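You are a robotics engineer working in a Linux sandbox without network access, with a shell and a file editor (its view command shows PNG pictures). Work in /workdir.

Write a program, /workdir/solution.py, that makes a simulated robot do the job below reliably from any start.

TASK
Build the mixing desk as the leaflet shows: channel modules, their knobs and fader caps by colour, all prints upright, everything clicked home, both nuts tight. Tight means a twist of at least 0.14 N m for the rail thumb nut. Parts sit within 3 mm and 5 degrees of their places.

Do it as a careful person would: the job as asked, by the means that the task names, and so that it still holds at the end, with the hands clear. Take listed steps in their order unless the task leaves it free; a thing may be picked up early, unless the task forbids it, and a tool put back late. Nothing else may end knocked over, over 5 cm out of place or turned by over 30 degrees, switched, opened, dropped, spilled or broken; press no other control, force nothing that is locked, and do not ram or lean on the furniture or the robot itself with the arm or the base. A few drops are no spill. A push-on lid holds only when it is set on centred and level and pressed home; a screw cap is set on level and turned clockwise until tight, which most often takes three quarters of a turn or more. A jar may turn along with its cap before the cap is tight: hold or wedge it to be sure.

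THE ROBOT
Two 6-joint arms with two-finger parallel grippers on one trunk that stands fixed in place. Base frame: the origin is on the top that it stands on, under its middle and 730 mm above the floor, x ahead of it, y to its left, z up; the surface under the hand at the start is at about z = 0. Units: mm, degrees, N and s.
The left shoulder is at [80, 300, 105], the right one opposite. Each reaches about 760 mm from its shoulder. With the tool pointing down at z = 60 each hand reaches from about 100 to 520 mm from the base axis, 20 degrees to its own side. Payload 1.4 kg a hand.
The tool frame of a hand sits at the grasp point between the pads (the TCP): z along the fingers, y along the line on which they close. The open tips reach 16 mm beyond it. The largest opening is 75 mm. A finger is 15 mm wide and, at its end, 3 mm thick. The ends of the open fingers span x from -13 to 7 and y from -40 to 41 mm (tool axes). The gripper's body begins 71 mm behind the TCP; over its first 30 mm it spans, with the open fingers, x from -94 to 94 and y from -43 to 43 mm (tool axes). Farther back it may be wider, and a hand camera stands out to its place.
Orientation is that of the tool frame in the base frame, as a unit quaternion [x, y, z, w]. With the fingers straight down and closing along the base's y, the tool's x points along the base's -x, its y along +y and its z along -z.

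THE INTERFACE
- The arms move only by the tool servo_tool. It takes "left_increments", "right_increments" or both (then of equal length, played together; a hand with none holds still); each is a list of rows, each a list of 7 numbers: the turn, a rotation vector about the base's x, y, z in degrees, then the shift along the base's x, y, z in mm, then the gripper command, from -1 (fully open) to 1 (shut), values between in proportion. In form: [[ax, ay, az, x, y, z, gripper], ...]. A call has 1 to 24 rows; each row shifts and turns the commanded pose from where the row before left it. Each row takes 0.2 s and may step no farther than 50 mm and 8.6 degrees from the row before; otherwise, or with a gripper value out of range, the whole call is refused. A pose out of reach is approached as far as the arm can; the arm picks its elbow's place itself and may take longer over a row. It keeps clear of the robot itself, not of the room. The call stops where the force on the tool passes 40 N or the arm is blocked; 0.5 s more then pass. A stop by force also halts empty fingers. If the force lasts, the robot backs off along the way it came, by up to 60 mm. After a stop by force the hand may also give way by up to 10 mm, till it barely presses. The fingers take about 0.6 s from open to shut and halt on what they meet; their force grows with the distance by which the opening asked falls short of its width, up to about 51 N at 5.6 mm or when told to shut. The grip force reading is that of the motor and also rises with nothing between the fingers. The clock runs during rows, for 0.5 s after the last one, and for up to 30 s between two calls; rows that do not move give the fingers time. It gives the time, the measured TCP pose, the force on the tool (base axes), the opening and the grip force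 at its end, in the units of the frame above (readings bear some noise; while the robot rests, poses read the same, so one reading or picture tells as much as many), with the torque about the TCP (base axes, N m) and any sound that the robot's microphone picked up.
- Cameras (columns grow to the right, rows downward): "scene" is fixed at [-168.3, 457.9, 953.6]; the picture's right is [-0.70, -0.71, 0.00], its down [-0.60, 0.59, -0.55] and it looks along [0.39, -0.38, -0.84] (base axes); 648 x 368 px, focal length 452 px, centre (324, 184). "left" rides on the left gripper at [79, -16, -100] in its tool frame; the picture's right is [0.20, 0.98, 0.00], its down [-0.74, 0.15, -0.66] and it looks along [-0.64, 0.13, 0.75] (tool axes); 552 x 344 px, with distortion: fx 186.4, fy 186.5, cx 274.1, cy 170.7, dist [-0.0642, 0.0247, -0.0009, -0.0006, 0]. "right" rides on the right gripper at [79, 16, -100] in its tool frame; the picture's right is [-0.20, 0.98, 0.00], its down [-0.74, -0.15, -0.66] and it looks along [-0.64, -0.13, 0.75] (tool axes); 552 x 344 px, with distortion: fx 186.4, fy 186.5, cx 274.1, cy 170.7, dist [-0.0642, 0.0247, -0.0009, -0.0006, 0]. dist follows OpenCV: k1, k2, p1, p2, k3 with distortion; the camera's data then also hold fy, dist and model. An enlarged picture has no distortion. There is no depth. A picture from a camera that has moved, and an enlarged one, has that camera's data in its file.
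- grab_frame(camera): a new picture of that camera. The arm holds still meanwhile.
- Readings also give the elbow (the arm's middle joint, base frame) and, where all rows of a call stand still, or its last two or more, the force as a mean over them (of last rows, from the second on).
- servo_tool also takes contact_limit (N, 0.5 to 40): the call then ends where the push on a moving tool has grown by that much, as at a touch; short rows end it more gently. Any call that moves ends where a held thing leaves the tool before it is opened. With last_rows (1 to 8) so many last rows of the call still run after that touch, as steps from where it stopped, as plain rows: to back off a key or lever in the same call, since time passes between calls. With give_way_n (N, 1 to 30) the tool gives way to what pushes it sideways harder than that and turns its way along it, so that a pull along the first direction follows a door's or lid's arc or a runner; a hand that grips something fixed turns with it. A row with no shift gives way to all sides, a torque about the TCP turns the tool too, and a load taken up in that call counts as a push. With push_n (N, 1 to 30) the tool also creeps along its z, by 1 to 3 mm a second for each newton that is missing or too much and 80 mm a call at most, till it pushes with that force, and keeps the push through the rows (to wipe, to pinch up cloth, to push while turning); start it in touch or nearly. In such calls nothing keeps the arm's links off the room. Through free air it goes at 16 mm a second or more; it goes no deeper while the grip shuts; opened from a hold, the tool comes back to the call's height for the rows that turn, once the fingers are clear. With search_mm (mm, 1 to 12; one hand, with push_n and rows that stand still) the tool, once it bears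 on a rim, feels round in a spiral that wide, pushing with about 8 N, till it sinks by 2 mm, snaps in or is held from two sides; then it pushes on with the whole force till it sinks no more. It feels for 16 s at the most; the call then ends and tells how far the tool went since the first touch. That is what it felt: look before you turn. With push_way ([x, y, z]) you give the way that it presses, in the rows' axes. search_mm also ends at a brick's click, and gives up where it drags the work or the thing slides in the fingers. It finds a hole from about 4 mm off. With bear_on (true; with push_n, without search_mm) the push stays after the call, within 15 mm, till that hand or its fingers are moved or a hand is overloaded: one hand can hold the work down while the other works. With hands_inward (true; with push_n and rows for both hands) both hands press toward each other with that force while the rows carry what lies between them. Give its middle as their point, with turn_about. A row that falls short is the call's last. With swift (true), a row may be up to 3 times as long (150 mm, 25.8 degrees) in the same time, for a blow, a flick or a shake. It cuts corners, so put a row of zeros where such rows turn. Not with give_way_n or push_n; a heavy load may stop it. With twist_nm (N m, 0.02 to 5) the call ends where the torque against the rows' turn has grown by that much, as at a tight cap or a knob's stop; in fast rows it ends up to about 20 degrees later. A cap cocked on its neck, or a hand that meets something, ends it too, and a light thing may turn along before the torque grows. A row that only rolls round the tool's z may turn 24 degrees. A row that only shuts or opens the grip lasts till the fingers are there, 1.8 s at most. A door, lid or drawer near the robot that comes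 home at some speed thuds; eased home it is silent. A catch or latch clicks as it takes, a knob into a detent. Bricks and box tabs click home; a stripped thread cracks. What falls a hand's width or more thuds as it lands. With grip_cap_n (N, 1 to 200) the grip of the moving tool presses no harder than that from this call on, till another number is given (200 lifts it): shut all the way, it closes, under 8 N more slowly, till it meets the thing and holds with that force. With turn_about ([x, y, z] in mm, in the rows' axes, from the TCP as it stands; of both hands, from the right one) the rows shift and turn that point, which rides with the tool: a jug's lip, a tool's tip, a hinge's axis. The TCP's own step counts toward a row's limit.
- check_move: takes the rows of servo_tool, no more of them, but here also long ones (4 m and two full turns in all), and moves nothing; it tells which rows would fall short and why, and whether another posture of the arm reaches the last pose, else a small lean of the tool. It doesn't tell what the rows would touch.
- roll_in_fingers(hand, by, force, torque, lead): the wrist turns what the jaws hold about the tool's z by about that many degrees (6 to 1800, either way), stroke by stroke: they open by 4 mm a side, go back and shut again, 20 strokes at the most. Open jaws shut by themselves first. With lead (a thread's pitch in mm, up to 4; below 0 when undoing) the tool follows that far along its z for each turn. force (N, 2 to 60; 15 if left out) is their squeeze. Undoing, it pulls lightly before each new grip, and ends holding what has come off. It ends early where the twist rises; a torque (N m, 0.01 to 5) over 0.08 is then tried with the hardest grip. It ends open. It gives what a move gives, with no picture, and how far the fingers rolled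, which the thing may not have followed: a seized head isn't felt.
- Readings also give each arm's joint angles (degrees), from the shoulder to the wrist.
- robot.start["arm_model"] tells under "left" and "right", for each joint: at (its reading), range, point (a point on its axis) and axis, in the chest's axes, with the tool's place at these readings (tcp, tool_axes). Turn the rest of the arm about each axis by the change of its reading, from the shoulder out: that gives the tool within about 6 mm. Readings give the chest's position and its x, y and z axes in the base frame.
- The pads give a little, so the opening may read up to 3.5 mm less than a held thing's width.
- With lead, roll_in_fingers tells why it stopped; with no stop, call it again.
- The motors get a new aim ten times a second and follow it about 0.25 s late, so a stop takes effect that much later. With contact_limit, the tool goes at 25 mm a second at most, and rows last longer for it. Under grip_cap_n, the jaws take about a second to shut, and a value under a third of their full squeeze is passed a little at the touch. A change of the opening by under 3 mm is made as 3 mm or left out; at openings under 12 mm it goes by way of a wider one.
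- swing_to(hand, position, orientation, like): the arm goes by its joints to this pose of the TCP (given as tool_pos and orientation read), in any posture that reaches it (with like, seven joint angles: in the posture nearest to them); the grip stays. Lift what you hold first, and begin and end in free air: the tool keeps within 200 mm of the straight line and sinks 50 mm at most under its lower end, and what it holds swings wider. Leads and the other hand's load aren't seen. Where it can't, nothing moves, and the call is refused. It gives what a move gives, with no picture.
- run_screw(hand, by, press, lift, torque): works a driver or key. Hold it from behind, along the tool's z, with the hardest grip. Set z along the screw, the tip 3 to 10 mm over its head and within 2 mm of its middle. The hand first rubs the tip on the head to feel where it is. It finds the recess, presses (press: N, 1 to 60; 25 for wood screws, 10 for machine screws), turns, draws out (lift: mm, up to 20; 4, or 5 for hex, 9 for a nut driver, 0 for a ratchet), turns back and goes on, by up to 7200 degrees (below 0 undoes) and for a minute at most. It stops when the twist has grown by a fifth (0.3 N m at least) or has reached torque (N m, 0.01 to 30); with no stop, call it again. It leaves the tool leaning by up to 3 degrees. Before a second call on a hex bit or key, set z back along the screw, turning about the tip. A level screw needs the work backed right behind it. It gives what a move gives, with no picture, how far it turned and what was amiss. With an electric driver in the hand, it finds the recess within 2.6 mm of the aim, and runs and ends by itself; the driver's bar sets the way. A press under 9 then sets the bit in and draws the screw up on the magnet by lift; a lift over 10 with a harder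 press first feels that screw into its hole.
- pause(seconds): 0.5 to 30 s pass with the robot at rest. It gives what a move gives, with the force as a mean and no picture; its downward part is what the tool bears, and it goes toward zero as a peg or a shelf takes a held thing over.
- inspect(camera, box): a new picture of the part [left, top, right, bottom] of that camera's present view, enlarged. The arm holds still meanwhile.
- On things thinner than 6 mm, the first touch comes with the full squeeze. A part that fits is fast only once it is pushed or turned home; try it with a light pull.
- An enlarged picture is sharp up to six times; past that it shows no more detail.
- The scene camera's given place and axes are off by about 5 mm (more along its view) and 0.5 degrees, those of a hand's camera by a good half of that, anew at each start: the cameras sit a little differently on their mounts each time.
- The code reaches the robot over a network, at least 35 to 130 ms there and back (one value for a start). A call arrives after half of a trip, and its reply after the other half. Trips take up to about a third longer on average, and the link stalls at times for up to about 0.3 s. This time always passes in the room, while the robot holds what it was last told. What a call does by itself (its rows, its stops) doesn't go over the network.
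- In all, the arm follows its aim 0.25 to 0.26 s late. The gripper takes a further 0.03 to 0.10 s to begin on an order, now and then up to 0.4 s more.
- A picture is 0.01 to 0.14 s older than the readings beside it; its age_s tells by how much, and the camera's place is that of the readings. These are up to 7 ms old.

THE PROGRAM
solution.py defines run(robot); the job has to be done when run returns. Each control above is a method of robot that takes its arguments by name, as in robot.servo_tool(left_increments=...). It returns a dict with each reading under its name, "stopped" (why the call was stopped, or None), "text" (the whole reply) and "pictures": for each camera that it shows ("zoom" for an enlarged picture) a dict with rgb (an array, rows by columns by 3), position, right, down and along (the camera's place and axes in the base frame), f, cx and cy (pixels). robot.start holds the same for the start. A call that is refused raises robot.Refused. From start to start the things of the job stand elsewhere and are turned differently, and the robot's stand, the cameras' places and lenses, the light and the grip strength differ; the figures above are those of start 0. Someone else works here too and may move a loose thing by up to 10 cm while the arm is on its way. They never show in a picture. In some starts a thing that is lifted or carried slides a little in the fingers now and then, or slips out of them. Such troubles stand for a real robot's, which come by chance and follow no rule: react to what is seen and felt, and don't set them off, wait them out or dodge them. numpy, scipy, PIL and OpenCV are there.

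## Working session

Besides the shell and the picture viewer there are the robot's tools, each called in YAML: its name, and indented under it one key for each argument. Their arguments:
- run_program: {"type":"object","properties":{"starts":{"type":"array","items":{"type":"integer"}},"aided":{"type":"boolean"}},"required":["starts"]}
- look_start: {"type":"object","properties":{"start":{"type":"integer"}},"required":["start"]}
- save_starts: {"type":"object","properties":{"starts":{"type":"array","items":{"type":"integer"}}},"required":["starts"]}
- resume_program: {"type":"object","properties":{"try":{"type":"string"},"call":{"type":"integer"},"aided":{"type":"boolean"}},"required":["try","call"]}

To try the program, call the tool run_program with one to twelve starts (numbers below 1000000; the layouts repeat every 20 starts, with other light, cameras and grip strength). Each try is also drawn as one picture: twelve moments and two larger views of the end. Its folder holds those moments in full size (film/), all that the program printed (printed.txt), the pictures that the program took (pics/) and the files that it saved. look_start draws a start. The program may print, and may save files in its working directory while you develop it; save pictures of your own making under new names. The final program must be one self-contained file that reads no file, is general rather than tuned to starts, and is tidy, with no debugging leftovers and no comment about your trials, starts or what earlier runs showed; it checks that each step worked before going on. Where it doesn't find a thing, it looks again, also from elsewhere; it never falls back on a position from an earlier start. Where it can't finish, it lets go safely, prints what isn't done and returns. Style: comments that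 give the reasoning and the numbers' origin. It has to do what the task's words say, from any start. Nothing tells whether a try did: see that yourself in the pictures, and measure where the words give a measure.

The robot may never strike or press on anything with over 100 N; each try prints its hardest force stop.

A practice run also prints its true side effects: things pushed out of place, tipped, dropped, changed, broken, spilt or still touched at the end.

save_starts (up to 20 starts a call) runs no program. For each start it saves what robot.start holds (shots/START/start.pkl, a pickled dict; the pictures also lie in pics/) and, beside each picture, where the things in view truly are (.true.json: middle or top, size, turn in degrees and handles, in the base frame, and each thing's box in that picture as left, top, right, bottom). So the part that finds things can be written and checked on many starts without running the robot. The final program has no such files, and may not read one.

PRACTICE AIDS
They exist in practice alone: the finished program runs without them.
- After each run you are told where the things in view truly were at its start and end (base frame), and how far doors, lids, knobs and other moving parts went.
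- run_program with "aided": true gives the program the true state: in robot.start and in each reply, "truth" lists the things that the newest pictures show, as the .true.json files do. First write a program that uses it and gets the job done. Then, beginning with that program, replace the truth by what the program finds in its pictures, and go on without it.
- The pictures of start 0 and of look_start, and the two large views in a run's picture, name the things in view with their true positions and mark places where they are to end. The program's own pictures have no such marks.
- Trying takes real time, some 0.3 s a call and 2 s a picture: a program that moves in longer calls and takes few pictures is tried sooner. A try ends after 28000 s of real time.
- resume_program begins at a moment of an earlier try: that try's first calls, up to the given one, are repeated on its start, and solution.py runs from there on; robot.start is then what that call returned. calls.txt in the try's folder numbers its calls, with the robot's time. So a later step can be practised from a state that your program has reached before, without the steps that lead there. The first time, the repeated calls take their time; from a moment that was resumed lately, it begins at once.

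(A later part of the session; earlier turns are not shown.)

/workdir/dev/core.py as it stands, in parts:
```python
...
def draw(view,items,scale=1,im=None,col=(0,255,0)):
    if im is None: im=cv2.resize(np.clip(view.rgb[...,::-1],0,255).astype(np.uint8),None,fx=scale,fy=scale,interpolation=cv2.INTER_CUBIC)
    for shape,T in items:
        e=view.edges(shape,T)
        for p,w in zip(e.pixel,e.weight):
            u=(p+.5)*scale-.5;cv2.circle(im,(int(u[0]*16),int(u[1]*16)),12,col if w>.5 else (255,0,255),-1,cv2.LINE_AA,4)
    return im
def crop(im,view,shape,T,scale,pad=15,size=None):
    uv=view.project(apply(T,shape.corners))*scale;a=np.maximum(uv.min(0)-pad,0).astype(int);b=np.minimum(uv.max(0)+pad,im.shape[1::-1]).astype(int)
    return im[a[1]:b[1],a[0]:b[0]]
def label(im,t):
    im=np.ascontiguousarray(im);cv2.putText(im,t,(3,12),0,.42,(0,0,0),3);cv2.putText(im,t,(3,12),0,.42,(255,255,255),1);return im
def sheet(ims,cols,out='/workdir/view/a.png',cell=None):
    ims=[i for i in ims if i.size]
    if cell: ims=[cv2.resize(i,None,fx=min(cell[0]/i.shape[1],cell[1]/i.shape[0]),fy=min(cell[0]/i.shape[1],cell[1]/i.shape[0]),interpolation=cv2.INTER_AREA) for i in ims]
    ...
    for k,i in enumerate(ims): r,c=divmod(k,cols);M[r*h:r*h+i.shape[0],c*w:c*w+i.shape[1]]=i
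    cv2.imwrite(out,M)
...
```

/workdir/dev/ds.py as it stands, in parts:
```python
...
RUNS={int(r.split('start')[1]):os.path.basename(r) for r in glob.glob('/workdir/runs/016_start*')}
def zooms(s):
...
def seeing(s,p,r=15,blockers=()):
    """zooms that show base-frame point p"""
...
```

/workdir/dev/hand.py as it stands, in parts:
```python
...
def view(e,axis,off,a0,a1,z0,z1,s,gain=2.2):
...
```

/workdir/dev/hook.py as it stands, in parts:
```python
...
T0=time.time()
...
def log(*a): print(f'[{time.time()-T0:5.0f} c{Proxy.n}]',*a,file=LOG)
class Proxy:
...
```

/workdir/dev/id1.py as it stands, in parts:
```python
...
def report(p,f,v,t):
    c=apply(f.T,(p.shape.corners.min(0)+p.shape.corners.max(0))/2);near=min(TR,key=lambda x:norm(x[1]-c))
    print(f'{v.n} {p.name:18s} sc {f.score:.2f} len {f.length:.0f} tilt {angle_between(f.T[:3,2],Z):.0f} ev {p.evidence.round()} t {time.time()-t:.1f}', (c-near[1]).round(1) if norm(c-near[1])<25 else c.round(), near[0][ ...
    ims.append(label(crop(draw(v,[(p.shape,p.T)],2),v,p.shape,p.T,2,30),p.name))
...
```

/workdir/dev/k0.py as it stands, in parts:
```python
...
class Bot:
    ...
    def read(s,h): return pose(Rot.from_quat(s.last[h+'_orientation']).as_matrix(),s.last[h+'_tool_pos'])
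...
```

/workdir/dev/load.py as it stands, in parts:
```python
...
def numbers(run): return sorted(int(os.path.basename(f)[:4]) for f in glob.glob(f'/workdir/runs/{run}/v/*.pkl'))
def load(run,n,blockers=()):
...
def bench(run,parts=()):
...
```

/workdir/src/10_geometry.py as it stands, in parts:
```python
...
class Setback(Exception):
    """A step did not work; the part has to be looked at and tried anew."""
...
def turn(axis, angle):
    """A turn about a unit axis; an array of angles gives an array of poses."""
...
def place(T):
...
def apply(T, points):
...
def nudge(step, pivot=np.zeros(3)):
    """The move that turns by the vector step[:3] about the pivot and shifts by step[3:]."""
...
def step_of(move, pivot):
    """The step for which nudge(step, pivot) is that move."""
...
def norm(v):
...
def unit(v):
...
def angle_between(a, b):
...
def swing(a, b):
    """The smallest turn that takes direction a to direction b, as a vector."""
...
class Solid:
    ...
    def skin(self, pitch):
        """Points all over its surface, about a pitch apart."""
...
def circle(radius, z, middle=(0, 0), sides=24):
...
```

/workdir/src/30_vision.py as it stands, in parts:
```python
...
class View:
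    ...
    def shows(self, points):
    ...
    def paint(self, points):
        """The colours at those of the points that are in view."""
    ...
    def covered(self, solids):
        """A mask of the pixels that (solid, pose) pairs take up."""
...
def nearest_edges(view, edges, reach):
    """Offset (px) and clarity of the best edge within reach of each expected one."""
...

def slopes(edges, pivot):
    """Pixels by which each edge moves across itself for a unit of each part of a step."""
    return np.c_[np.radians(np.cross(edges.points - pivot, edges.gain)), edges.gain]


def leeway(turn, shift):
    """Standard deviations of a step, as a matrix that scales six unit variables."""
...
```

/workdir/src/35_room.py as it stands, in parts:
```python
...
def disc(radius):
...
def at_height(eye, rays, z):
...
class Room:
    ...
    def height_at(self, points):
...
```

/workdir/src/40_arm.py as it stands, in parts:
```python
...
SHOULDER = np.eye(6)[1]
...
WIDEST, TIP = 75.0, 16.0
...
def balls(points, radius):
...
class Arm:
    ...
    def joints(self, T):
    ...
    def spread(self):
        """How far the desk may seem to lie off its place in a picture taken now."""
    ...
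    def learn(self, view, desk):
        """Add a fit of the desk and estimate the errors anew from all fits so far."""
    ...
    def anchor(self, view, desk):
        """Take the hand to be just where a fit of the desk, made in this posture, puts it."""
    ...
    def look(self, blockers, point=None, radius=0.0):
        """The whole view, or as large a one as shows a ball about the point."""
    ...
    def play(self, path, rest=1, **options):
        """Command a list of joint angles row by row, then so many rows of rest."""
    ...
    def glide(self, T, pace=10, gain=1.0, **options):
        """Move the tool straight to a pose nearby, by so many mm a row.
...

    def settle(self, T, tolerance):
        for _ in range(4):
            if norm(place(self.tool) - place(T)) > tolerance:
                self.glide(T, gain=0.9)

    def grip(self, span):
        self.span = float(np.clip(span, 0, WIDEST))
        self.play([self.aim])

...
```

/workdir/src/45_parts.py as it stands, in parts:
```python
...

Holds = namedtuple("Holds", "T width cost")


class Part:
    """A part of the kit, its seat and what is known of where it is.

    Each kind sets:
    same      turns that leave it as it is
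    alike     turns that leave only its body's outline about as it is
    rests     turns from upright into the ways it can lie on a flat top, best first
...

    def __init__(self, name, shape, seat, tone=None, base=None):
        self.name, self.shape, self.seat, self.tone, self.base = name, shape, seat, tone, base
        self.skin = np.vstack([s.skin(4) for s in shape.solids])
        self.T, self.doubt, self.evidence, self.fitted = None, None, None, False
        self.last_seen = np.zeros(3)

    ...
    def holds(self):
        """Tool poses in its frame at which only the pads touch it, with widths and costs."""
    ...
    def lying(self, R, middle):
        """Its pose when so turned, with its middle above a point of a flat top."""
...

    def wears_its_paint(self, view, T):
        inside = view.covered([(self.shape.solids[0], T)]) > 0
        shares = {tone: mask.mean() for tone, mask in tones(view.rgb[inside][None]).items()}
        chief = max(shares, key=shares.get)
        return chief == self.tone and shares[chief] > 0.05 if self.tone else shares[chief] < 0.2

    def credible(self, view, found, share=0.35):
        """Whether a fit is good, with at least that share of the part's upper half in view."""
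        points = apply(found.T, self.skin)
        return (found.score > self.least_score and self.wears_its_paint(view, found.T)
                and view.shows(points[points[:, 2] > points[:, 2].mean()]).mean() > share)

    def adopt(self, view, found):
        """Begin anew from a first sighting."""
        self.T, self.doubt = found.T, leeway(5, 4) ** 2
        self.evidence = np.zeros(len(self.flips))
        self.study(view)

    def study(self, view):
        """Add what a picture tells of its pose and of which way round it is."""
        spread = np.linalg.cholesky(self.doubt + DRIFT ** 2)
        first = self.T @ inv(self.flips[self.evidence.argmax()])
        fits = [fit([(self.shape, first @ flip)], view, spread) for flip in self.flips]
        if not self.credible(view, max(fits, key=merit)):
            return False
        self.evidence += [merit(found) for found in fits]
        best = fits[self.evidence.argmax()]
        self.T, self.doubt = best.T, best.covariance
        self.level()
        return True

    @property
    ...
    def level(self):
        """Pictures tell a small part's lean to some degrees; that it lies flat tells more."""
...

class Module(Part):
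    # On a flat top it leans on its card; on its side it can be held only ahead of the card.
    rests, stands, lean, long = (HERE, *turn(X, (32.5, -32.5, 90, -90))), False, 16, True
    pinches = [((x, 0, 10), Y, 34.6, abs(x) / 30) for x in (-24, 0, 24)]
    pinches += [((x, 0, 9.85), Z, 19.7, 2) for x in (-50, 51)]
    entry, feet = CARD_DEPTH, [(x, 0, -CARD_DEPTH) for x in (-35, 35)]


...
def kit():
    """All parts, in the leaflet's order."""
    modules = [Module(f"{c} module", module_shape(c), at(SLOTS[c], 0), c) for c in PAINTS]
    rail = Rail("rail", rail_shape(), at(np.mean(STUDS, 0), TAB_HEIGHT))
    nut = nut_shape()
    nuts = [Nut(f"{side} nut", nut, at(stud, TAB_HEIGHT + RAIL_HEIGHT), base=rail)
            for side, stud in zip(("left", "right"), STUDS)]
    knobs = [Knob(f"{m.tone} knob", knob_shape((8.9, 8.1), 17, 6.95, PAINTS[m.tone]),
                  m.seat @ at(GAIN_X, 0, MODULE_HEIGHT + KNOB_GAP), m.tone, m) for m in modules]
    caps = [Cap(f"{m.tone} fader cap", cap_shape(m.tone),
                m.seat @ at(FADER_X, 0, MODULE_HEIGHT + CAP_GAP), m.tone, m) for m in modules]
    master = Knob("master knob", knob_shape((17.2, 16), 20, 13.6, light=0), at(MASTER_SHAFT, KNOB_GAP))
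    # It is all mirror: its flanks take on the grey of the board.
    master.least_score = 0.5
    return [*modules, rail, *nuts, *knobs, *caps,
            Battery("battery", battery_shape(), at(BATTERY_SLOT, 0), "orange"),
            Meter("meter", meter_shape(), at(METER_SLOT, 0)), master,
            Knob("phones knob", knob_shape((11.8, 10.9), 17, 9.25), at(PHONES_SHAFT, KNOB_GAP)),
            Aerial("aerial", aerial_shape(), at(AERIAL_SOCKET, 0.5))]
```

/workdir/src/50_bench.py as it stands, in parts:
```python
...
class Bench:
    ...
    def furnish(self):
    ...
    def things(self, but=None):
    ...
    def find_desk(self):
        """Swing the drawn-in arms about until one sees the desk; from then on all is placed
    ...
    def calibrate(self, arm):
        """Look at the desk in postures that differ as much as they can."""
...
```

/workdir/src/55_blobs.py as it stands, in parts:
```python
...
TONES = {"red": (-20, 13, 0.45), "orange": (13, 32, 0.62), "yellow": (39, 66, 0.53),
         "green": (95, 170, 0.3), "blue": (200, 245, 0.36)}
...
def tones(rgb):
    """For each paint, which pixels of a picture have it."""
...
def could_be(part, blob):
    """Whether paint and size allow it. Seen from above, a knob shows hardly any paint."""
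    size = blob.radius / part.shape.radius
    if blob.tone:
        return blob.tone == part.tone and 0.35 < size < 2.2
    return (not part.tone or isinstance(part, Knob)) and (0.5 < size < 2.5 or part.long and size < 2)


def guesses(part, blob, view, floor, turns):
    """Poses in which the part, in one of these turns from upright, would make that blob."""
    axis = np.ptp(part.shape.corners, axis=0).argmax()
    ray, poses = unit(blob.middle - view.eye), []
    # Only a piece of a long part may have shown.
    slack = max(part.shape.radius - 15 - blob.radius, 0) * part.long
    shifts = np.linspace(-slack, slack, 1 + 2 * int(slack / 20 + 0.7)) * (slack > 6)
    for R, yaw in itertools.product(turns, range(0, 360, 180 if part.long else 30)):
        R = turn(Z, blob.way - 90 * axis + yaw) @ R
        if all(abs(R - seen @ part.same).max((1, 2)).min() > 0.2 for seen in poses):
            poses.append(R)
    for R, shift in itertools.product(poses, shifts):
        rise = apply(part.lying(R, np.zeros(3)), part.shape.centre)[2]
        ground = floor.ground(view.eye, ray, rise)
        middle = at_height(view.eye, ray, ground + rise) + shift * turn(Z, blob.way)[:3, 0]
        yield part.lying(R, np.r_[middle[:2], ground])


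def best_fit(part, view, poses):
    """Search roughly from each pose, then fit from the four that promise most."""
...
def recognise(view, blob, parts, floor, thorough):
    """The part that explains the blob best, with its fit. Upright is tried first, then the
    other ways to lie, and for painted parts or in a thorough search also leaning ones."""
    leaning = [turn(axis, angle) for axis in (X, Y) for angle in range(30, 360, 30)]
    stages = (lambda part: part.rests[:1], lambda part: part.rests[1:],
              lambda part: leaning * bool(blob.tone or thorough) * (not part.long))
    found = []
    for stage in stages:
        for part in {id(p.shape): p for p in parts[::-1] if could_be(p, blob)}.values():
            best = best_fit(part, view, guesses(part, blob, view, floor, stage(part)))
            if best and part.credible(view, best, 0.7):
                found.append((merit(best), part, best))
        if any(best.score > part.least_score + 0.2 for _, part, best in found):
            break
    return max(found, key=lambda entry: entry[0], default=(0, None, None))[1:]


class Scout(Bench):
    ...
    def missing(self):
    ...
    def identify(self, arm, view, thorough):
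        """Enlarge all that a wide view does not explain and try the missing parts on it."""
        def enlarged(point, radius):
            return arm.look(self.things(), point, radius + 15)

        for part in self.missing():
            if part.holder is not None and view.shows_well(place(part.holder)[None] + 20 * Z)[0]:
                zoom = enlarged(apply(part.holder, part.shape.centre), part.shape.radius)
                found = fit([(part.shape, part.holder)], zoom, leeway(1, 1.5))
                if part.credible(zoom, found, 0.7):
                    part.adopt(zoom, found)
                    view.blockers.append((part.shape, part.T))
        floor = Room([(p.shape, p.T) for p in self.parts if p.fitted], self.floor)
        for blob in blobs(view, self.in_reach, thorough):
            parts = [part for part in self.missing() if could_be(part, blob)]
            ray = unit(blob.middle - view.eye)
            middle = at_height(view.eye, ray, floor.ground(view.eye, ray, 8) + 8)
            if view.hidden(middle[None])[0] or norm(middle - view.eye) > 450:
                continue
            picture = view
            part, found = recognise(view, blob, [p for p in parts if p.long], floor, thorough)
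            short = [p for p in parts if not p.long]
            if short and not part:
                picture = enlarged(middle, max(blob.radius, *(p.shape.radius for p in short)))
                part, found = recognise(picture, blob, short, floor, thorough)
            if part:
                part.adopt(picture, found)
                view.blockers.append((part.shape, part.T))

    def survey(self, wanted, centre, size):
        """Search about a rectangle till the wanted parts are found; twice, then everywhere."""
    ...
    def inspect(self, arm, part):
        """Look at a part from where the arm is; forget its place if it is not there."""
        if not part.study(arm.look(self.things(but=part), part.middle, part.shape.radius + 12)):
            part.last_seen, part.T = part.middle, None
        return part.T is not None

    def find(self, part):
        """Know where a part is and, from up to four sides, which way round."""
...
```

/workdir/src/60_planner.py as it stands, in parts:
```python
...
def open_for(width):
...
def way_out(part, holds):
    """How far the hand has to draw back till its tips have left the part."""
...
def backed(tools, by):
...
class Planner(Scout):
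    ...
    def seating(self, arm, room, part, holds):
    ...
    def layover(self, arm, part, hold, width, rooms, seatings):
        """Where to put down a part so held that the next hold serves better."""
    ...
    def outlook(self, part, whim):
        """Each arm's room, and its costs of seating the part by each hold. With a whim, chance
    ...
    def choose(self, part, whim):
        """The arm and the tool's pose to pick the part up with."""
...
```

```bash
cd /workdir; cat > /tmp/t.py <<'E'
import sys;sys.path.insert(0,'/workdir/dev')
from ds import *
P={p.name:p for p in kit()};ims=[]
for s,p,name in [(19,(253,-428,19),'yellow knob'),(4,(207,-339,9),'yellow knob'),(3,(213,-411,19),'yellow knob'),(12,(226,-293,9),'yellow knob'),(12,(175,404,18),'blue fader cap'),(2,(380,-340,29),'battery'),(12,(495,-252,29),'battery'),(16,(403,-395,59),'aerial')]:
    b=bench(RUNS[s]);V,q=seeing(s,p,10,b.things());part=P[name]
    for v in V[:3]:
        x=Blob(part.tone,at_height(v.eye,unit(q-v.eye),BOARD),0,12);f=best_fit(part,v,guesses(part,x,v,b.floor,part.rests[:1])) if name!='aerial' else fit([(part.shape,part.holder)],v,leeway(1,1.5))
        if not f: continue
        inside = v.covered([(part.shape.solids[0], f.T)]) > 0
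        print(s,v.n,name,round(f.score,2),{k:round(m.mean(),2) for k,m in tones(v.rgb[inside][None]).items()},part.credible(v,f,.7),np.median(cv2.cvtColor(v.rgb[inside][None],cv2.COLOR_RGB2HSV)[0],0))
        ims.append(label(crop(draw(v,[(part.shape,f.T)],2),v,part.shape,f.T,2,40),f'{s} {v.n}'))
sheet(ims,5,cell=(320,280))
for s in RUNS:
    g=[]
    for n in numbers(RUNS[s]):
        if n in zooms(s): continue
        v=load(RUNS[s],n);c=v.paint(DESK_TOP)
        if len(c)>200: g.append(f"{v.d['arm'][0]}{np.median(c):.0f}")
    print(s,*g)
E
python3 /tmp/t.py
```

```text
19 68 yellow knob 0.69 {'red': np.float64(0.0), 'orange': np.float64(0.0), 'yellow': np.float64(0.09), 'green': np.float64(0.0), 'blue': np.float64(0.0)} True [ 53.59   0.11 235.91]
19 78 yellow knob 0.65 {'red': np.float64(0.0), 'orange': np.float64(0.0), 'yellow': np.float64(0.35), 'green': np.float64(0.0), 'blue': np.float64(0.0)} True [ 56.1    0.06 231.39]
4 88 yellow knob 0.68 {'red': np.float64(0.0), 'orange': np.float64(0.0), 'yellow': np.float64(0.04), 'green': np.float64(0.0), 'blue': np.float64(0.0)} False [194.9    0.09 253.64]
3 136 yellow knob 0.67 {'red': np.float64(0.0), 'orange': np.float64(0.0), 'yellow': np.float64(0.32), 'green': np.float64(0.0), 'blue': np.float64(0.0)} True [ 73.54   0.01 248.69]
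2 112 battery 0.75 {'red': np.float64(0.0), 'orange': np.float64(0.6), 'yellow': np.float64(0.0), 'green': np.float64(0.0), 'blue': np.float64(0.0)} True [ 26.34   0.68 257.93]
2 135 battery 0.55 {'red': np.float64(0.0), 'orange': np.float64(0.84), 'yellow': np.float64(0.0), 'green': np.float64(0.0), 'blue': np.float64(0.0)} False [ 27.2    0.75 260.28]
12 70 battery 0.74 {'red': np.float64(0.0), 'orange': np.float64(0.9), 'yellow': np.float64(0.0), 'green': np.float64(0.0), 'blue': np.float64(0.0)} True [ 25.71   0.79 184.79]
12 78 battery 0.83 {'red': np.float64(0.0), 'orange': np.float64(0.93), 'yellow': np.float64(0.0), 'green': np.float64(0.0), 'blue': np.float64(0.0)} True [ 27.05   0.82 194.54]
12 87 battery 0.8 {'red': np.float64(0.0), 'orange': np.float64(0.94), 'yellow': np.float64(0.0), 'green': np.float64(0.0), 'blue': np.float64(0.0)} True [ 27.06   0.83 170.65]
16 148 aerial 0.77 {'red': np.float64(0.0), 'orange': np.float64(0.0), 'yellow': np.float64(0.0), 'green': np.float64(0.0), 'blue': np.float64(0.0)} True [212.27   0.05  53.98]
16 153 aerial 0.89 {'red': np.float64(0.0), 'orange': np.float64(0.0), 'yellow': np.float64(0.0), 'green': np.float64(0.0), 'blue': np.float64(0.0)} False [32.74  0.11 46.46]
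3 l74 l93 l103 l77 l84 l107 l80 l77 r102 r104 r81 r91 r115 r95 r87 r103 r86 r77 r81 r114
2 l65 l92 l85 l71 l71 l90 l76 l71 r84 r94 r69 r58 r74 r71 r73 r96 r86 r85 r81 r84
4 l76 l86 l89 l75 l106 l75 l84 l81 r70 r110 r101 r95 r92 r102 r92 r88 r78 r94 r82 r82
16 l82 l92 l76 l82 l73 l71 l69 l81 r105 r82 r94 r67 r97 r69 r109 r82 r86 r90 r98
12 l62 l75 l59 l82 l65 l75 l80 l79 r100 r96 r65 r104 r104 r66 r88 r100 r90 r89 r98 r59 r63
5 l90 l106 l87 l70 l93 l86 l92 l83 r72 r105 r94 r96 r94 r81 r77 r104 r87 r83 r101 r89
7 l93 l103 l111 l104 l91 l79 l120 l79 r94 r95 r112 r67 r86 r65 r55 r97 r84 r92 r89 r78 l90 l89 r87
19 l82 l122 l72 l80 l109 l97 l80 l94 r93 r102 r75 r72 r83 r50 r97 r94 r89 r105 r70 r74 r69 r89
```

View /workdir/view/a.png

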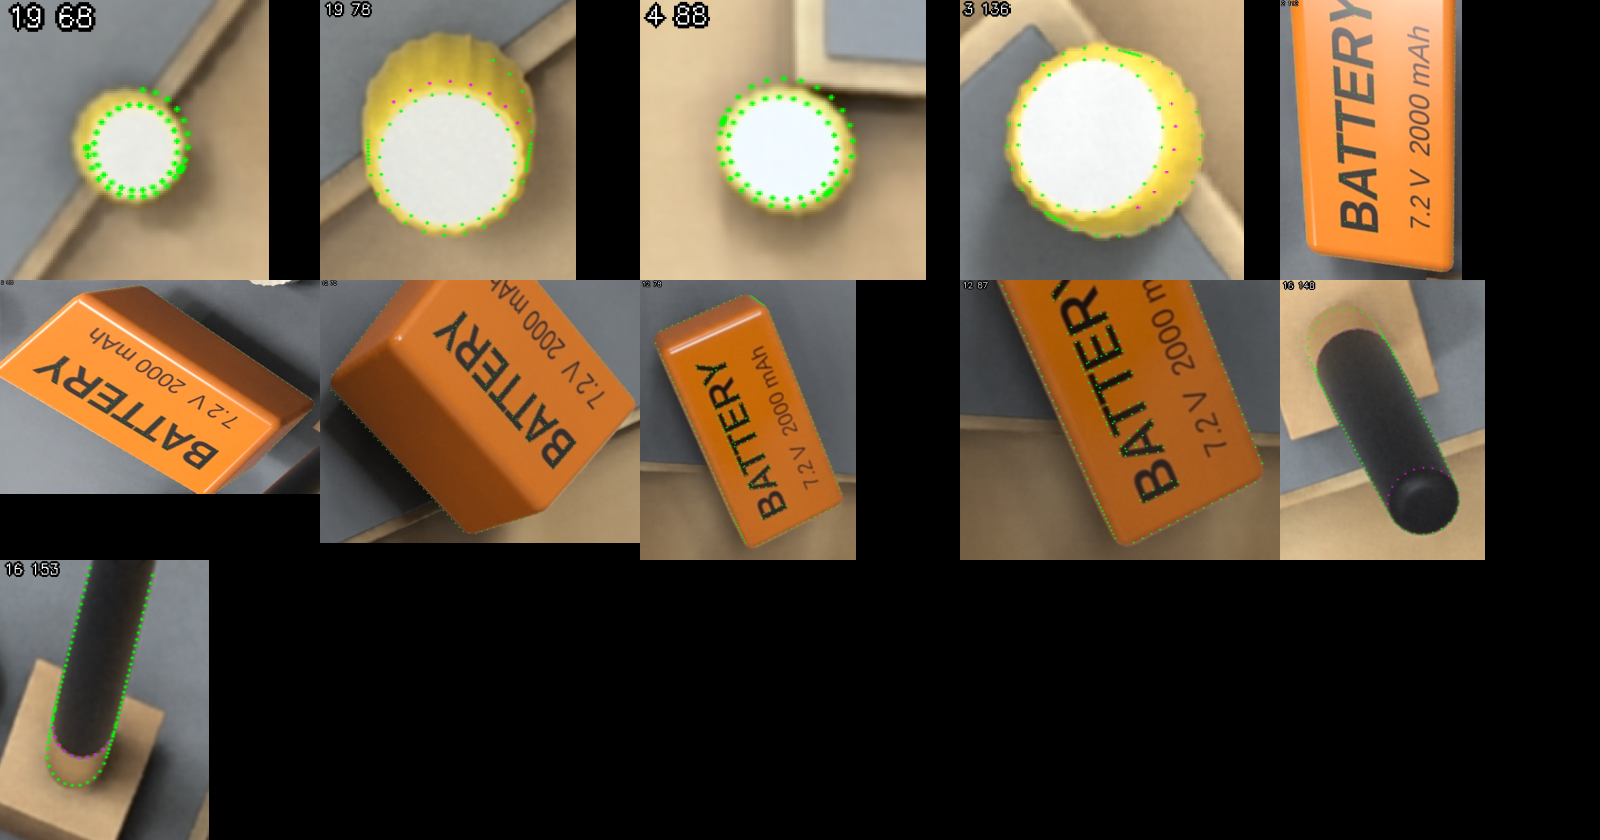

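```bash
cd /workdir; cat > tools/ed.py <<'E'
def sub(f,*pairs):
    f='/workdir/src/'+f if '/' not in f else f
    s=open(f).read()
    for a,b in pairs:
        assert a in s,(f,a);s=s.replace(a,b)
    open(f,'w').write(s)
def between(f,a,b,new):
    f='/workdir/src/'+f if '/' not in f else f
    s=open(f).read();i=s.index(a);j=s.index(b,i+1) if b else len(s);open(f,'w').write(s[:i]+new+s[j:])
E
PYTHONPATH=tools python3 - <<'E'
from ed import *
between('45_parts.py','    def wears_its_paint','    def adopt','''    def credible(self, view, found, share=0.35):
        """Whether a fit is good, with at least that share of the part's upper half in view."""
        points = apply(found.T, self.skin)
        return (found.score > self.least_score
                and view.shows(points[points[:, 2] > points[:, 2].mean()]).mean() > share)

    def wears_its_tone(self, view, T):
        inside = view.covered([(self.shape.solids[0], T)])
        colours = view.rgb[inside > 0]
        shares = {tone: mask.mean() for tone, mask in tones(colours[None]).items()}
        chief = max(shares, key=shares.get)
        if self.tone in shares:
            return chief == self.tone and shares[chief] > 0.03
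        around = np.median(view.rgb[cv2.dilate(inside, disc(12)) > inside].max(1))
        grey = np.ptp(colours, axis=1) < 0.28 * colours.max(1)
        black = (colours.max(1) < 0.6 * around).mean()
        return shares[chief] < 0.2 and (black > 0.15 if self.tone == "black" else
                                        black < 0.3 and grey.mean() > 0.4)

''')
sub('45_parts.py',('seat, tone=None, base','seat, tone="metal", base'),('at(METER_SLOT, 0))','at(METER_SLOT, 0), "black")'),
('at(PHONES_SHAFT, KNOB_GAP))','at(PHONES_SHAFT, KNOB_GAP),\n                 "black")'),('at(AERIAL_SOCKET, 0.5))','at(AERIAL_SOCKET, 0.5), "black")'))
sub('30_vision.py',('def slopes(','''def weakest_side(view, shape, T):
    """The least share of edges met among those that face one way. Furniture offers
    long straight edges, but seldom ones that close all round."""
    edges = view.edges(shape, T)
    met = nearest_edges(view, edges, 2 + round(0.2 * np.median(norm(edges.gain))))[1]
    facing = np.maximum(edges.across @ circle(1, 0, sides=12)[:, :2].T, 0) ** 6
    length = edges.weight * edges.length
    return (((length * met) @ facing + 2) / (length @ facing + 2)).min()


def slopes('''))
sub('55_blobs.py',('''    return (not part.tone or isinstance(part, Knob)) and (0.5 < size < 2.5 or part.long and size < 2)''','''    return ((part.tone not in TONES or isinstance(part, Knob))
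            and (0.15 if part.long else 0.5) < size < 2.5)'''),
('''        ground = floor.ground(view.eye, ray, rise)
        middle = at_height(view.eye, ray, ground + rise) + shift * turn(Z, blob.way)[:3, 0]
        yield part.lying(R, np.r_[middle[:2], ground])
''','''        # Near the board's edge it may lie on either level.
        for ground in {floor.ground(view.eye + 7 * aside, ray, rise) for aside in (X, Y, -X, -Y)}:
            middle = at_height(view.eye, ray, ground + rise) + shift * turn(Z, blob.way)[:3, 0]
            yield part.lying(R, np.r_[middle[:2], ground])
'''),
('''            if best and part.credible(view, best, 0.7):
''','''            if (best and part.credible(view, best, 0.7) and part.wears_its_tone(view, best.T)
                    and weakest_side(view, part.shape, best.T) > 0.0):
'''),("part.least_score + 0.2","part.least_score + 0.1"))
sub('/workdir/dev/id1.py',("sc {f.score:.2f}","sc {f.score:.2f} w {weakest_side(v,p.shape,f.T):.2f}"))
E
(for s in 16 4 7 3; do python3 dev/id1.py $s > /tmp/o$s 2>&1; done) & (for s in 19 2 5 12; do python3 dev/id1.py $s >/tmp/o$s 2>&1; done); wait; for s in 16 19 4 2 7 5 3 12; do echo $s; awk '{ok=0} /sc 0.[789]. w 0.[6789]/{ok=1} ok==0' /tmp/o$s | cut -c1-130; done
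```

```text
16
54 red module         sc 0.69 w 0.83 len 822 tilt 2 ev [293. 145. 125. 142.] t 1.0 [-1.   5.9 -1.5] red channel mo 0
54 yellow module      sc 0.66 w 0.72 len 874 tilt 1 ev [293. 188. 174. 153.] t 0.7 [-1.6  2.3 -0.6] yellow channel 0
130 yellow knob        sc 0.70 w 0.55 len 136 tilt 0 ev [48. 10.] t 0.9 [3.6 1.4 5.9] yellow channel 0
146 master knob        sc 0.59 w 0.73 len 211 tilt 2 ev [46. 25.] t 0.6 [ -41. -291.  -29.]  
missing ['aerial'] 98.38005805015564
19
76 master knob        sc 0.60 w 0.62 len 182 tilt 2 ev [52. 23.] t 0.5 [  -8. -261.  -29.]  
missing ['yellow knob', 'aerial'] 26.402873516082764
4
59 battery            sc 0.67 w 0.83 len 465 tilt 1 ev [179. 103. 102.  38.] t 15.0 [ 159. -288.  -22.]  
86 master knob        sc 0.54 w 0.59 len 240 tilt 2 ev [48. 10.] t 0.6 [ -28. -305.  -27.]  
92 yellow module      sc 0.67 w 0.60 len 852 tilt 4 ev [286. 197. 160. 121.] t 0.6 [-8.3 -0.9  1.8] yellow channel 0
missing ['yellow knob', 'aerial'] 60.928581953048706
2
53 yellow module      sc 0.68 w 0.80 len 857 tilt 2 ev [325. 200. 191. 166.] t 0.9 [ 0.6  3.9 -3. ] yellow channel 0
53 rail               sc 0.73 w 0.26 len 303 tilt 2 ev [115. 113.] t 0.3 [-155.   52.  -40.]  
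65 master knob        sc 0.56 w 0.11 len 143 tilt 103 ev [12. 37.] t 3.8 [-221. -119.  -33.]  
128 yellow knob        sc 0.66 w 0.50 len 99 tilt 5 ev [66. 17.] t 0.2 [-2.1 -2.4  1.8] yellow channel 0
missing ['aerial'] 46.194125175476074
7
67 rail               sc 0.70 w 0.27 len 311 tilt 1 ev [ 97. 109.] t 0.6 [  53. -346.  -44.]  
73 master knob        sc 0.61 w 0.60 len 220 tilt 3 ev [55.  8.] t 0.1 [ -17. -272.  -29.]  
missing ['phones knob', 'aerial'] 29.960402011871338
5
83 master knob        sc 0.58 w 0.59 len 203 tilt 8 ev [65. 13.] t 0.5 [ -41. -288.  -29.]  
102 aerial             sc 0.68 w 0.56 len 91 tilt 84 ev [43. 38.] t 0.4 [-119. -351.  -49.]  
114 right nut          sc 0.64 w 0.29 len 104 tilt 80 ev [30. 23.] t 0.3 [109. 318. -27.]  
132 red fader cap      sc 0.98 w 1.00 len 125 tilt 0 ev [79. 59. 51. 59.] t 0.3 [-1.7  0.1 -0.1] red fader cap 0
missing [] 46.818581342697144
3
115 master knob        sc 0.52 w 0.39 len 181 tilt 2 ev [36.  1.] t 1.9 [ -28. -316.  -31.]  
129 right nut          sc 0.64 w 0.29 len 98 tilt 69 ev [0. 0.] t 0.5 [-16.3   3.5  -7.1] level meter mo 0
136 yellow knob        sc 0.68 w 0.90 len 133 tilt 0 ev [61. 25.] t 0.2 [-2.9 -0.7  0.5] yellow channel 0
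missing ['meter', 'aerial'] 37.49712538719177
12
47 rail               sc 0.80 w 0.36 len 410 tilt 13 ev [210. 204.] t 0.1 [-200.  -29.  -60.]  
66 master knob        sc 0.68 w 0.71 len 183 tilt 2 ev [58. 10.] t 0.2 [ -21. -313.  -30.]  
101 yellow module      sc 0.65 w 0.48 len 739 tilt 0 ev [247. 164. 165. 121.] t 0.8 [ 2.5  0.7 -2.2] yellow channel 0
101 blue module        sc 0.64 w 0.72 len 835 tilt 4 ev [256. 154. 178. 184.] t 1.1 [ 6.   4.5 -5.7] blue channel m 0
112 red module         sc 0.68 w 0.94 len 853 tilt 2 ev [264. 103. 109. 102.] t 0.8 [ 0.5  3.1 -2.6] red channel mo 0
165 yellow fader cap   sc 0.68 w 0.46 len 125 tilt 2 ev [43. 53. 45. 53.] t 2.4 [-4.7  2.   2.5] yellow fader c 90
missing ['yellow knob', 'blue fader cap', 'phones knob', 'aerial'] 56.86836123466492
```

```bash
cd /workdir; PYTHONPATH=tools python3 - <<'E'
from ed import *
sub('55_blobs.py',("best.T) > 0.0):","best.T) > 0.42):"),("part.adopt(zoom, found)","part.adopt(zoom, found, self.floor)"),("part.adopt(picture, found)","part.adopt(picture, found, floor)\n                if part.long:\n                    part.study(arm.look(self.things(but=part), part.middle, 100), floor)"),
('''        if not part.study(arm.look(self.things(but=part), part.middle, part.shape.radius + 12)):
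''','''        view = arm.look(self.things(but=part), part.middle, part.shape.radius + 12)
        if not part.study(view, self.floor):
'''))
sub('45_parts.py',("def adopt(self, view, found):","def adopt(self, view, found, floor):"),("        self.study(view)\n","        self.study(view, floor)\n"),("def study(self, view):","def study(self, view, floor):"),
("        self.level()\n","        self.level()\n        self.land(floor)\n"),
('''

class Module(Part):''','''
    def land(self, floor):
        """Pictures tell little of its distance; that it lies on something tells more."""
        points = apply(self.T, self.skin)
        # The map makes things a little wider than they are.
        below = np.min([floor.height_at(points + 2 * aside) for aside in (X, Y, -X, -Y)], 0)
        gap = (points[:, 2] - below).min()
        if abs(gap) < 4.5:
            step, self.doubt = heighten(self.doubt, Z, -gap, 1.0)
            self.T = nudge(step, self.middle) @ self.T


class Module(Part):'''),
('''Holds = namedtuple("Holds", "T width cost")
''','''Holds = namedtuple("Holds", "T width cost")


def heighten(doubt, up, by, accuracy):
    """The likeliest step, and the covariance left, once a thing is found so much higher."""
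    row = np.r_[0, 0, 0, up]
    gain = doubt @ row / (row @ doubt @ row + accuracy ** 2)
    return gain * by, doubt - np.outer(gain, row @ doubt)
'''))
between('40_arm.py','    def settle(','    def grip(','''    def settle(self, T, points, tolerance):
        """Glide on till the readings put these points of the tool frame where T has them."""
        for _ in range(5):
            off = apply(self.tool, points) - apply(T, points)
            if norm(off[:, :2]).max() < tolerance and abs(off[:, 2]).max() < 1:
                break
            self.glide(T, gain=0.9)

    def lower(self, by):
        self.glide(at(0, 0, -by) @ self.tool)

    def dip(self, by):
        """Go down a little by the shoulder alone: joints that stand still do not slip."""
        lever = norm((place(self.tool) - place(self.stand))[:2]) - 20
        self.play([self.aim + SHOULDER * np.degrees(by / lever)])

''')
E
cat > src/70_job.py <<'E'


# --------------------------------------------------------------------------
# Picking, fitting and putting down
# --------------------------------------------------------------------------

# How far a part may sit off its expected place in the fingers (tool axes): as it is
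# taken, and once it has slid. It cannot leave the plane between the pads.
SNUG, SLID = leeway((1, 2, 1), (1, 0.8, 1)), leeway((2, 10, 2), (5, 1, 5))
# The joints' friction shows as up to 3 N, so TOUCH is a sure sign of contact. Push fits
# take up to 30 N; at 40 N the robot would back off. The arm gives 1 mm to STIFFNESS.
TOUCH, FIRM, STIFFNESS = 7.0, 32.0, 1.7
# Where to aim (mm off the seat) at each try to get a part in.
AIMS = [(0, 0), (0, 0), (0.7, 0), (-0.7, 0), (0, 0.7), (0, -0.7)]


class Job(Planner):
    """Builds the desk. While a part is held, self.arm is the arm that holds it."""

    def __init__(self, robot):
        super().__init__(robot, kit())
        self.arm = self.width = self.taken = self.leeway = self.held = None

    def pick(self, part, whim):
        """Look at the part from just above, since it may have been moved, and take it."""
        for _ in range(3):
            (_, arm, tool, width), before = self.choose(part, whim), part.T
            arm.span = open_for(width)
            self.go(arm, arm.joints(backed(tool, way_out(part, inv(before) @ tool))))
            if not self.inspect(arm, part):
                raise Setback("it is no longer where it was")
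            step = step_of(part.T @ inv(before), part.middle)
            if norm(step[:3]) < 5 and norm(step[3:]) < 3:
                break
        else:
            raise Setback("its place stays unclear")
        tool = part.T @ inv(before) @ tool
        self.reach(arm, tool, way_out(part, inv(part.T) @ tool))
        self.arm, self.width, self.leeway = arm, width, SNUG
        arm.grip(0)
        # The fingers push the part to their middle.
        taken = inv(arm.tool) @ part.T
        self.taken = self.held = at(0, place(inv(tool) @ part.T)[1] - place(taken)[1], 0) @ taken
        self.check_grip()
        arm.lower(-LIFT)
        self.look_at_load(part, arm.look(self.things(but=part), place(arm.tool @ self.held),
                                         part.shape.radius + 15))

    def reach(self, arm, tool, distance):
        """Come in along the fingers, lined up before their tips pass the part."""
        tips = [(0, 0, TIP)]
        arm.settle(backed(tool, distance - 3), tips, 1.0)
        arm.glide(tool)
        arm.settle(tool, tips, 0.8)

    def check_grip(self):
        # The pads give, so that the opening reads up to 3.5 mm less than the width.
        if not -4 < self.arm.opening - self.width < 2.5:
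            raise Setback("it is not between the fingers as it should be")

    def look_at_load(self, part, view):
        """See how the part sits in the fingers."""
        self.check_grip()
        tool = self.arm.tool
        axes = np.kron(np.eye(2), tool[:3, :3])
        found = fit([(part.shape, tool @ self.taken)], view, axes @ self.leeway)
        if found.score < part.least_score + 0.15:
            slid = fit([(part.shape, tool @ self.taken)], view, axes @ SLID)
            if slid.score > found.score + 0.1:
                found, self.taken, self.leeway = slid, inv(tool) @ slid.T, 2 * SNUG
        if found.score < part.least_score - 0.15:
            raise Setback("it is not to be seen between the fingers")
        self.held = inv(tool) @ found.T
        self.arm.load = balls(apply(self.held, part.skin[::3]), 2)
        return found

    def look_at_desk(self, arm, view, loose):
        """Fit the desk with the modules that have clicked into it."""
        fixed = [p for p in self.parts if p.fitted and isinstance(p, Module)]
        known = [(p.shape, p.T) for p in self.parts if p.T is not None and p not in (*fixed, loose)]
        view.blockers += known
        desk = fit([(DESK, HERE), *((p.shape, p.seat) for p in fixed)], view, arm.spread(),
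                   np.zeros(3))
        if desk.score < 0.45 or desk.length < 200:
            raise Setback("the desk is not seen well enough")
        return desk

    def locate(self, part):
        """Where the held part is on the desk, from one picture that shows both."""
        arm = self.arm
        view = arm.look([], apply(arm.tool @ self.held, part.shape.centre), 75)
        load = self.look_at_load(part, view)
        view.blockers.append((part.shape, load.T))
        arm.anchor(view, self.look_at_desk(arm, view, part))
        return arm.tool @ self.held, load.covariance

    def align(self, part, goal):
        """Bring the part to a pose by pictures, to a third of what its seat forgives."""
        for round_ in range(8):
            T, _ = self.locate(part)
            off = apply(T, part.feet) - apply(goal, part.feet)
            if (norm(off[:, :2]).max() < 0.35 + 0.05 * round_ and abs(off[:, 2]).max() < 1.5
                    and angle_between(T[:3, 2], Z) < 1.5):
                break
            self.arm.settle(goal @ inv(self.held), apply(self.held, part.feet), 0.3)

    def press(self, limit, dips=0):
        """Go down in short steps till the part clicks or pushes back with that force."""
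        arm, clicks = self.arm, self.arm.clicks
        for step in range(30):
            if arm.clicks > clicks or arm.force[2] > limit:
                break
            (arm.dip if step < dips else arm.lower)(2.2)
        return arm.clicks > clicks

    def ease(self, more=0):
        """Take back the push, so that the hand does not spring down when it opens."""
        self.arm.lower(-max(self.arm.force[2], 0) / STIFFNESS - more)

    def touched(self, part, T, doubt, height):
        """The part rests on a rim of known height. That tells its distance from the camera,
        which the pictures leave in doubt."""
        step, _ = heighten(doubt + 1e-3 * np.eye(6), Z, height - place(T)[2], 0.3)
        T = nudge(step, apply(T, part.shape.centre)) @ T
        self.taken, self.leeway = inv(self.arm.tool) @ T, SNUG / 3

    def insert(self, part, seat):
        """Feel the part into its seat, then push it home."""
        rim = place(seat)[2] + part.entry
        for aim in AIMS:
            self.align(part, at(aim, part.entry + HOVER) @ seat)
            if self.press(TOUCH, dips=3):
                return
            T, doubt = self.locate(part)
            if place(T)[2] < rim - 2.5:
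                self.press(FIRM)
                return
            self.touched(part, T, doubt, rim)
            self.ease(HOVER)
        raise Setback("it does not go in")

    def let_go(self, part):
        """Open and draw back along the fingers."""
        arm, part.T = self.arm, self.arm.tool @ self.held
        arm.grip(open_for(self.width))
        self.arm, arm.load = None, arm.load[:0]
        arm.glide(backed(arm.tool, way_out(part, inv(self.held))))

    def at_home(self, arm, part):
        """Whether a picture shows the part in its seat, to half of what the job allows."""
        view = arm.look([], apply(part.T, part.shape.centre), 75)
        view.blockers.append((part.shape, part.T))
        desk = self.look_at_desk(arm, view, part)
        arm.learn(view, desk)
        view = arm.look(self.things(but=part), apply(part.T, part.shape.centre),
                        part.shape.radius + 12)
        arm.anchor(view, desk)
        return True

    def seat(self, part, tool):
        arm = self.arm
        seat = tool @ self.held
        self.go(arm, arm.joints(at(0, 0, part.entry + HOVER + 12) @ tool), but=part)
        self.locate(part)
        arm.glide(at(0, 0, part.entry + HOVER + 2) @ seat @ inv(self.held))
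        if isinstance(part, Nut):
            self.screw(part, seat)
        else:
            self.insert(part, seat)
        self.locate(part)
        self.ease()
        self.let_go(part)
        part.T = seat
        part.fitted = self.at_home(arm, part)

    def put_down(self, part, tool):
        arm = self.arm
        self.go(arm, arm.joints(at(0, 0, LIFT) @ tool), but=part)
        arm.glide(at(0, 0, 3) @ tool)
        arm.settle(tool, [(0, 0, TIP)], 1.0)
        self.let_go(part)
        part.last_seen, part.T = part.middle, None

    def fit_part(self, part, whim):
        """One go at a part: to its seat, or to a place where it can be held better."""
        self.find(part)
        self.pick(part, whim)
        arm, hold = self.arm, inv(self.held)
        rooms, seatings = self.outlook(part, 0)
        cost, tools = self.seating(arm, rooms[self.arms.index(arm)], part,
                                   Holds(hold[None], np.array([self.width]), None))
        if cost[0] > DIRECT_LIMIT:
            detour = self.layover(arm, part, hold, self.width, rooms, seatings)
            if detour.cost < cost[0]:
                return self.put_down(part, detour.tool)
        if not np.isfinite(cost[0]):
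            raise Setback("there is no place to take it to")
        self.seat(part, tools[0])
E
cat > dev/trace.py <<'E'
"""dev layer: log what the job does"""
from hook import *
def wrap(cls,name,after=None,before=None):
    f=getattr(cls,name)
    def g(s,*a,**k):
        if before: before(s,*a,**k)
        r=f(s,*a,**k)
        if after: after(s,r,*a,**k)
        return r
    setattr(cls,name,g)
def tilt(T): return round(float(angle_between(T[:3,2],Z)),1)
def htilt(T): return None if T is None else round(float(angle_between(T[:3,2],-Z)))
r1=lambda x:np.round(x,1)
wrap(Part,'study',lambda s,r,v,f:log('study',s.name,getattr(v,'n',0),r,r1(s.middle),'tilt',tilt(s.T),'ev',s.evidence.round()))
wrap(Planner,'choose',lambda s,r,p,w:log('choose',p.name,r.arm.name,'cost',r1(r.cost),'lean',htilt(r.tool),'w',r1(r.width),'hold',r1(place(inv(p.T)@r.tool)),htilt(inv(p.T)@r.tool)))
wrap(Job,'look_at_load',lambda s,r,p,v:log('  load',v.n,f'{r.score:.2f} {r.length:.0f} open {s.arm.opening}',r1(step_of(s.held@inv(s.taken),apply(s.taken,p.shape.centre)))))
wrap(Job,'look_at_desk',lambda s,r,a,v,p:log('  desk',v.n,f'{r.score:.2f} {r.length:.0f}',r1(step_of(r.T,place(p.seat)))))
def _loc(s,r,p):
    T=r[0];log('  at',r1(place(T)-place(p.seat)),'tilt',r1(swing(Z,T[:3,2])[:2]),'feet',r1(apply(T,p.feet)[:,:2]-place(p.seat)[:2]).ravel() if len(p.feet)>1 else '','F',s.arm.force)
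wrap(Job,'locate',_loc)
_press=Job.press
def press(s,*a,**k):
    rows=[];play=s.arm.play;t0=place(s.arm.tool)
    def p(*a,**k): play(*a,**k);rows.append(f'{(place(s.arm.tool)-t0)[2]:.1f}:{s.arm.force[2]:.0f}')
    s.arm.play=p
    try: r=_press(s,*a,**k)
    finally: del s.arm.play
    log('  press',r,*rows,'side',r1(place(s.arm.tool)-t0)[:2]);return r
Job.press=press
wrap(Job,'seat',before=lambda s,p,t:log('SEAT',p.name,'lean',htilt(t),'q',s.arm.joints(t).round()))
wrap(Job,'put_down',before=lambda s,p,t:log('PUT',p.name,'lean',htilt(t),'at',r1(place(t@s.held)),'tilt',tilt(t@s.held)))
def snapshot(job,tag):
    d=dict(n=Proxy.n,arms=[{k:v for k,v in a.__dict__.items() if k not in('robot',)} for a in job.arms],parts=[{k:getattr(p,k) for k in('T','doubt','evidence','fitted','last_seen')} for p in job.parts],
           job={k:getattr(job,k) for k in('width','taken','leeway','held')},arm=job.arm and job.arm.name)
    os.makedirs('s',exist_ok=True);pickle.dump(d,open(f's/{Proxy.n:04d}.pkl','wb'));log('snapshot',Proxy.n,tag)
def restore(robot,path):
    d=pickle.load(open(path,'rb'));start=robot.start
    class Rb: pass
    Rb.start=pickle.load(open(f"/workdir/shots/{int(path.split('start')[1].split('/')[0])%20}/start.pkl",'rb'))
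    job=Job(Rb);px=Proxy(robot);Proxy.n=d['n']
    for a,x in zip(job.arms,d['arms']): a.__dict__.update(x);a.robot=px
    for p,x in zip(job.parts,d['parts']): p.__dict__.update(x)
    job.__dict__.update(d['job']);job.arm=d['arm'] and job.arms[d['arm']=='right'];job.furnish();return job
E
cat > solution.py <<'E'
import sys;sys.path.insert(0,'/workdir/dev')
from trace import *
def run(robot):
    b=Job(Proxy(robot))
    b.find_desk()
    for a in b.arms: b.calibrate(a)
    log('calibrated')
    b.survey(b.parts,np.zeros(3),(300,500))
    log('missing',[p.name for p in b.missing()])
    for p in b.parts[:5]:
        for k in range(4):
            b.arms[0].play([b.arms[0].aim]);snapshot(b,p.name)
            try: b.fit_part(p,0)
            except Setback as e:
                log('SETBACK',e)
                if b.arm: print(e);return
            if p.fitted: break
    b.arms[0].play([b.arms[0].aim]);snapshot(b,'end')
    print('ok',round(time.time()-T0),round(time.process_time()))
E
mv dev/trace.py dev/tracer.py; sed -i 's/from trace import/from tracer import/' solution.py
cat > /tmp/t.py <<'E'
import sys;sys.path.insert(0,'/workdir/dev')
from ds import *
for s in map(int,sys.argv[1:]):
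    parts=kit();b=bench(RUNS[s],parts);F=pickle.load(open(f'/workdir/dev/found{s}.pkl','rb'))
    for p in parts: p.T=F[p.name]
    for p in parts:
        if p.T is not None:
            t=time.time()
            try: r=b.choose(p,0);H=inv(p.T)@r.tool;print(s,f'{p.name:16s} n={len(p.holds.T)} tilt {angle_between(p.T[:3,2],Z):.0f} {r.arm.name} cost {r.cost:.1f} lean {angle_between(r.tool[:3,2],-Z):.0f} seatlean {angle_between(H[:3,2],-Z):.0f} w {r.width:.0f}',apply(H,(0,0,16)).round(),f'{time.time()-t:.1f}s')
            except Setback as e: print(s,p.name,e,p.middle.round(),f'{time.time()-t:.1f}s')
        p.T=p.seat
E
python3 /tmp/t.py 19 3
```

```text
19 red module       n=598 tilt 0 left cost 0.0 lean 0 seatlean 0 w 35 [ 0. -0.  6.] 0.3s
19 yellow module    n=598 tilt 8 left cost 1.0 lean 8 seatlean 0 w 35 [ 0. -0.  6.] 0.3s
19 green module     n=598 tilt 1 left cost 1.1 lean 16 seatlean 15 w 35 [ 1. -0.  6.] 0.3s
19 blue module      n=598 tilt 2 left cost 2.6 lean 30 seatlean 30 w 35 [ 2. -0.  7.] 0.3s
19 rail             n=644 tilt 1 right cost 12.1 lean 1 seatlean 0 w 18 [ 0. -0.  6.] 0.6s
19 left nut         n=72 tilt 0 right cost 0.6 lean 15 seatlean 15 w 22 [-1. -0.  5.] 0.2s
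19 right nut        n=72 tilt 0 right cost 0.0 lean 0 seatlean 0 w 22 [ 0. -0.  5.] 0.2s
19 red knob         n=72 tilt 0 right cost 0.5 lean 15 seatlean 15 w 17 [-1. -1.  4.] 0.2s
19 green knob       n=72 tilt 0 right cost 2.5 lean 30 seatlean 30 w 17 [0. 1. 7.] 0.2s
19 blue knob        n=72 tilt 89 right cost 8.1 lean 23 seatlean 90 w 17 [-1. -1.  8.] 1.0s
19 red fader cap    n=432 tilt 9 left cost 0.3 lean 9 seatlean 0 w 16 [-0.  0.  4.] 0.2s
19 yellow fader cap n=432 tilt 90 left cost 6.6 lean 30 seatlean 60 w 24 [ 0. -1.  7.] 1.1s
19 green fader cap  n=432 tilt 90 left cost 28.4 lean 0 seatlean 90 w 24 [ 0. -1.  8.] 0.4s
19 blue fader cap no hand can get at it [-183.  340.  -36.] 0.2s
19 battery          n=790 tilt 37 right cost 5.0 lean 8 seatlean 45 w 70 [ 3. -0. 10.] 1.2s
19 meter            n=288 tilt 0 right cost 0.0 lean 0 seatlean 0 w 38 [-0. -0.  8.] 0.2s
19 master knob      n=72 tilt 0 right cost 0.0 lean 0 seatlean 0 w 33 [ 0. -0.  6.] 0.3s
19 phones knob      n=72 tilt 0 right cost 0.3 lean 0 seatlean 0 w 23 [0. 0. 4.] 0.2s
19 aerial           n=213 tilt 0 right cost 2.4 lean 30 seatlean 30 w 12 [ 2.  0. 22.] 0.5s
3 red module       n=598 tilt 2 left cost 0.4 lean 2 seatlean 0 w 35 [0. 0. 6.] 0.3s
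3 yellow module    n=598 tilt 2 left cost 1.0 lean 14 seatlean 15 w 35 [1. 0. 6.] 0.3s
3 green module     n=598 tilt 93 left cost 13.5 lean 6 seatlean 90 w 20 [-50.   1.  10.] 0.8s
3 blue module      n=598 tilt 0 left cost 3.1 lean 30 seatlean 30 w 35 [ 2. -0.  7.] 0.3s
3 rail             n=644 tilt 16 right cost 3.8 lean 21 seatlean 15 w 18 [-0.  1. 13.] 0.2s
3 left nut         n=72 tilt 0 right cost 0.5 lean 15 seatlean 15 w 22 [-1. -1.  5.] 0.2s
3 right nut no hand can get at it [  91. -203.  -25.] 0.2s
3 red knob         n=72 tilt 0 right cost 0.6 lean 15 seatlean 15 w 17 [-0. -1.  4.] 0.2s
3 yellow knob      n=72 tilt 0 right cost 0.3 lean 0 seatlean 0 w 17 [-0.  0.  4.] 0.2s
3 green knob       n=72 tilt 0 right cost 0.0 lean 0 seatlean 0 w 17 [-0.  0.  4.] 0.2s
3 blue knob        n=72 tilt 92 right cost 28.5 lean 29 seatlean 90 w 17 [-0. -1.  8.] 1.3s
3 red fader cap    n=432 tilt 0 left cost 1.1 lean 15 seatlean 15 w 16 [ 0. -0.  7.] 0.2s
3 yellow fader cap n=432 tilt 0 left cost 0.6 lean 15 seatlean 15 w 16 [-1.  0.  4.] 0.1s
3 green fader cap  n=432 tilt 0 left cost 1.4 lean 15 seatlean 15 w 24 [ 0. -0.  7.] 0.2s
3 blue fader cap   n=432 tilt 0 left cost 1.3 lean 15 seatlean 15 w 16 [1. 0. 4.] 0.1s
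3 battery          n=790 tilt 7 right cost 2.0 lean 19 seatlean 15 w 34 [ -0. -13.  10.] 0.2s
3 master knob      n=72 tilt 0 right cost 0.0 lean 0 seatlean 0 w 33 [-0.  0.  6.] 0.2s
3 phones knob      n=72 tilt 0 right cost 0.0 lean 0 seatlean 0 w 23 [-0.  0.  4.] 0.2s
3 aerial           n=213 tilt 0 right cost 2.5 lean 30 seatlean 30 w 12 [ 2.  0. 22.] 0.4s
```

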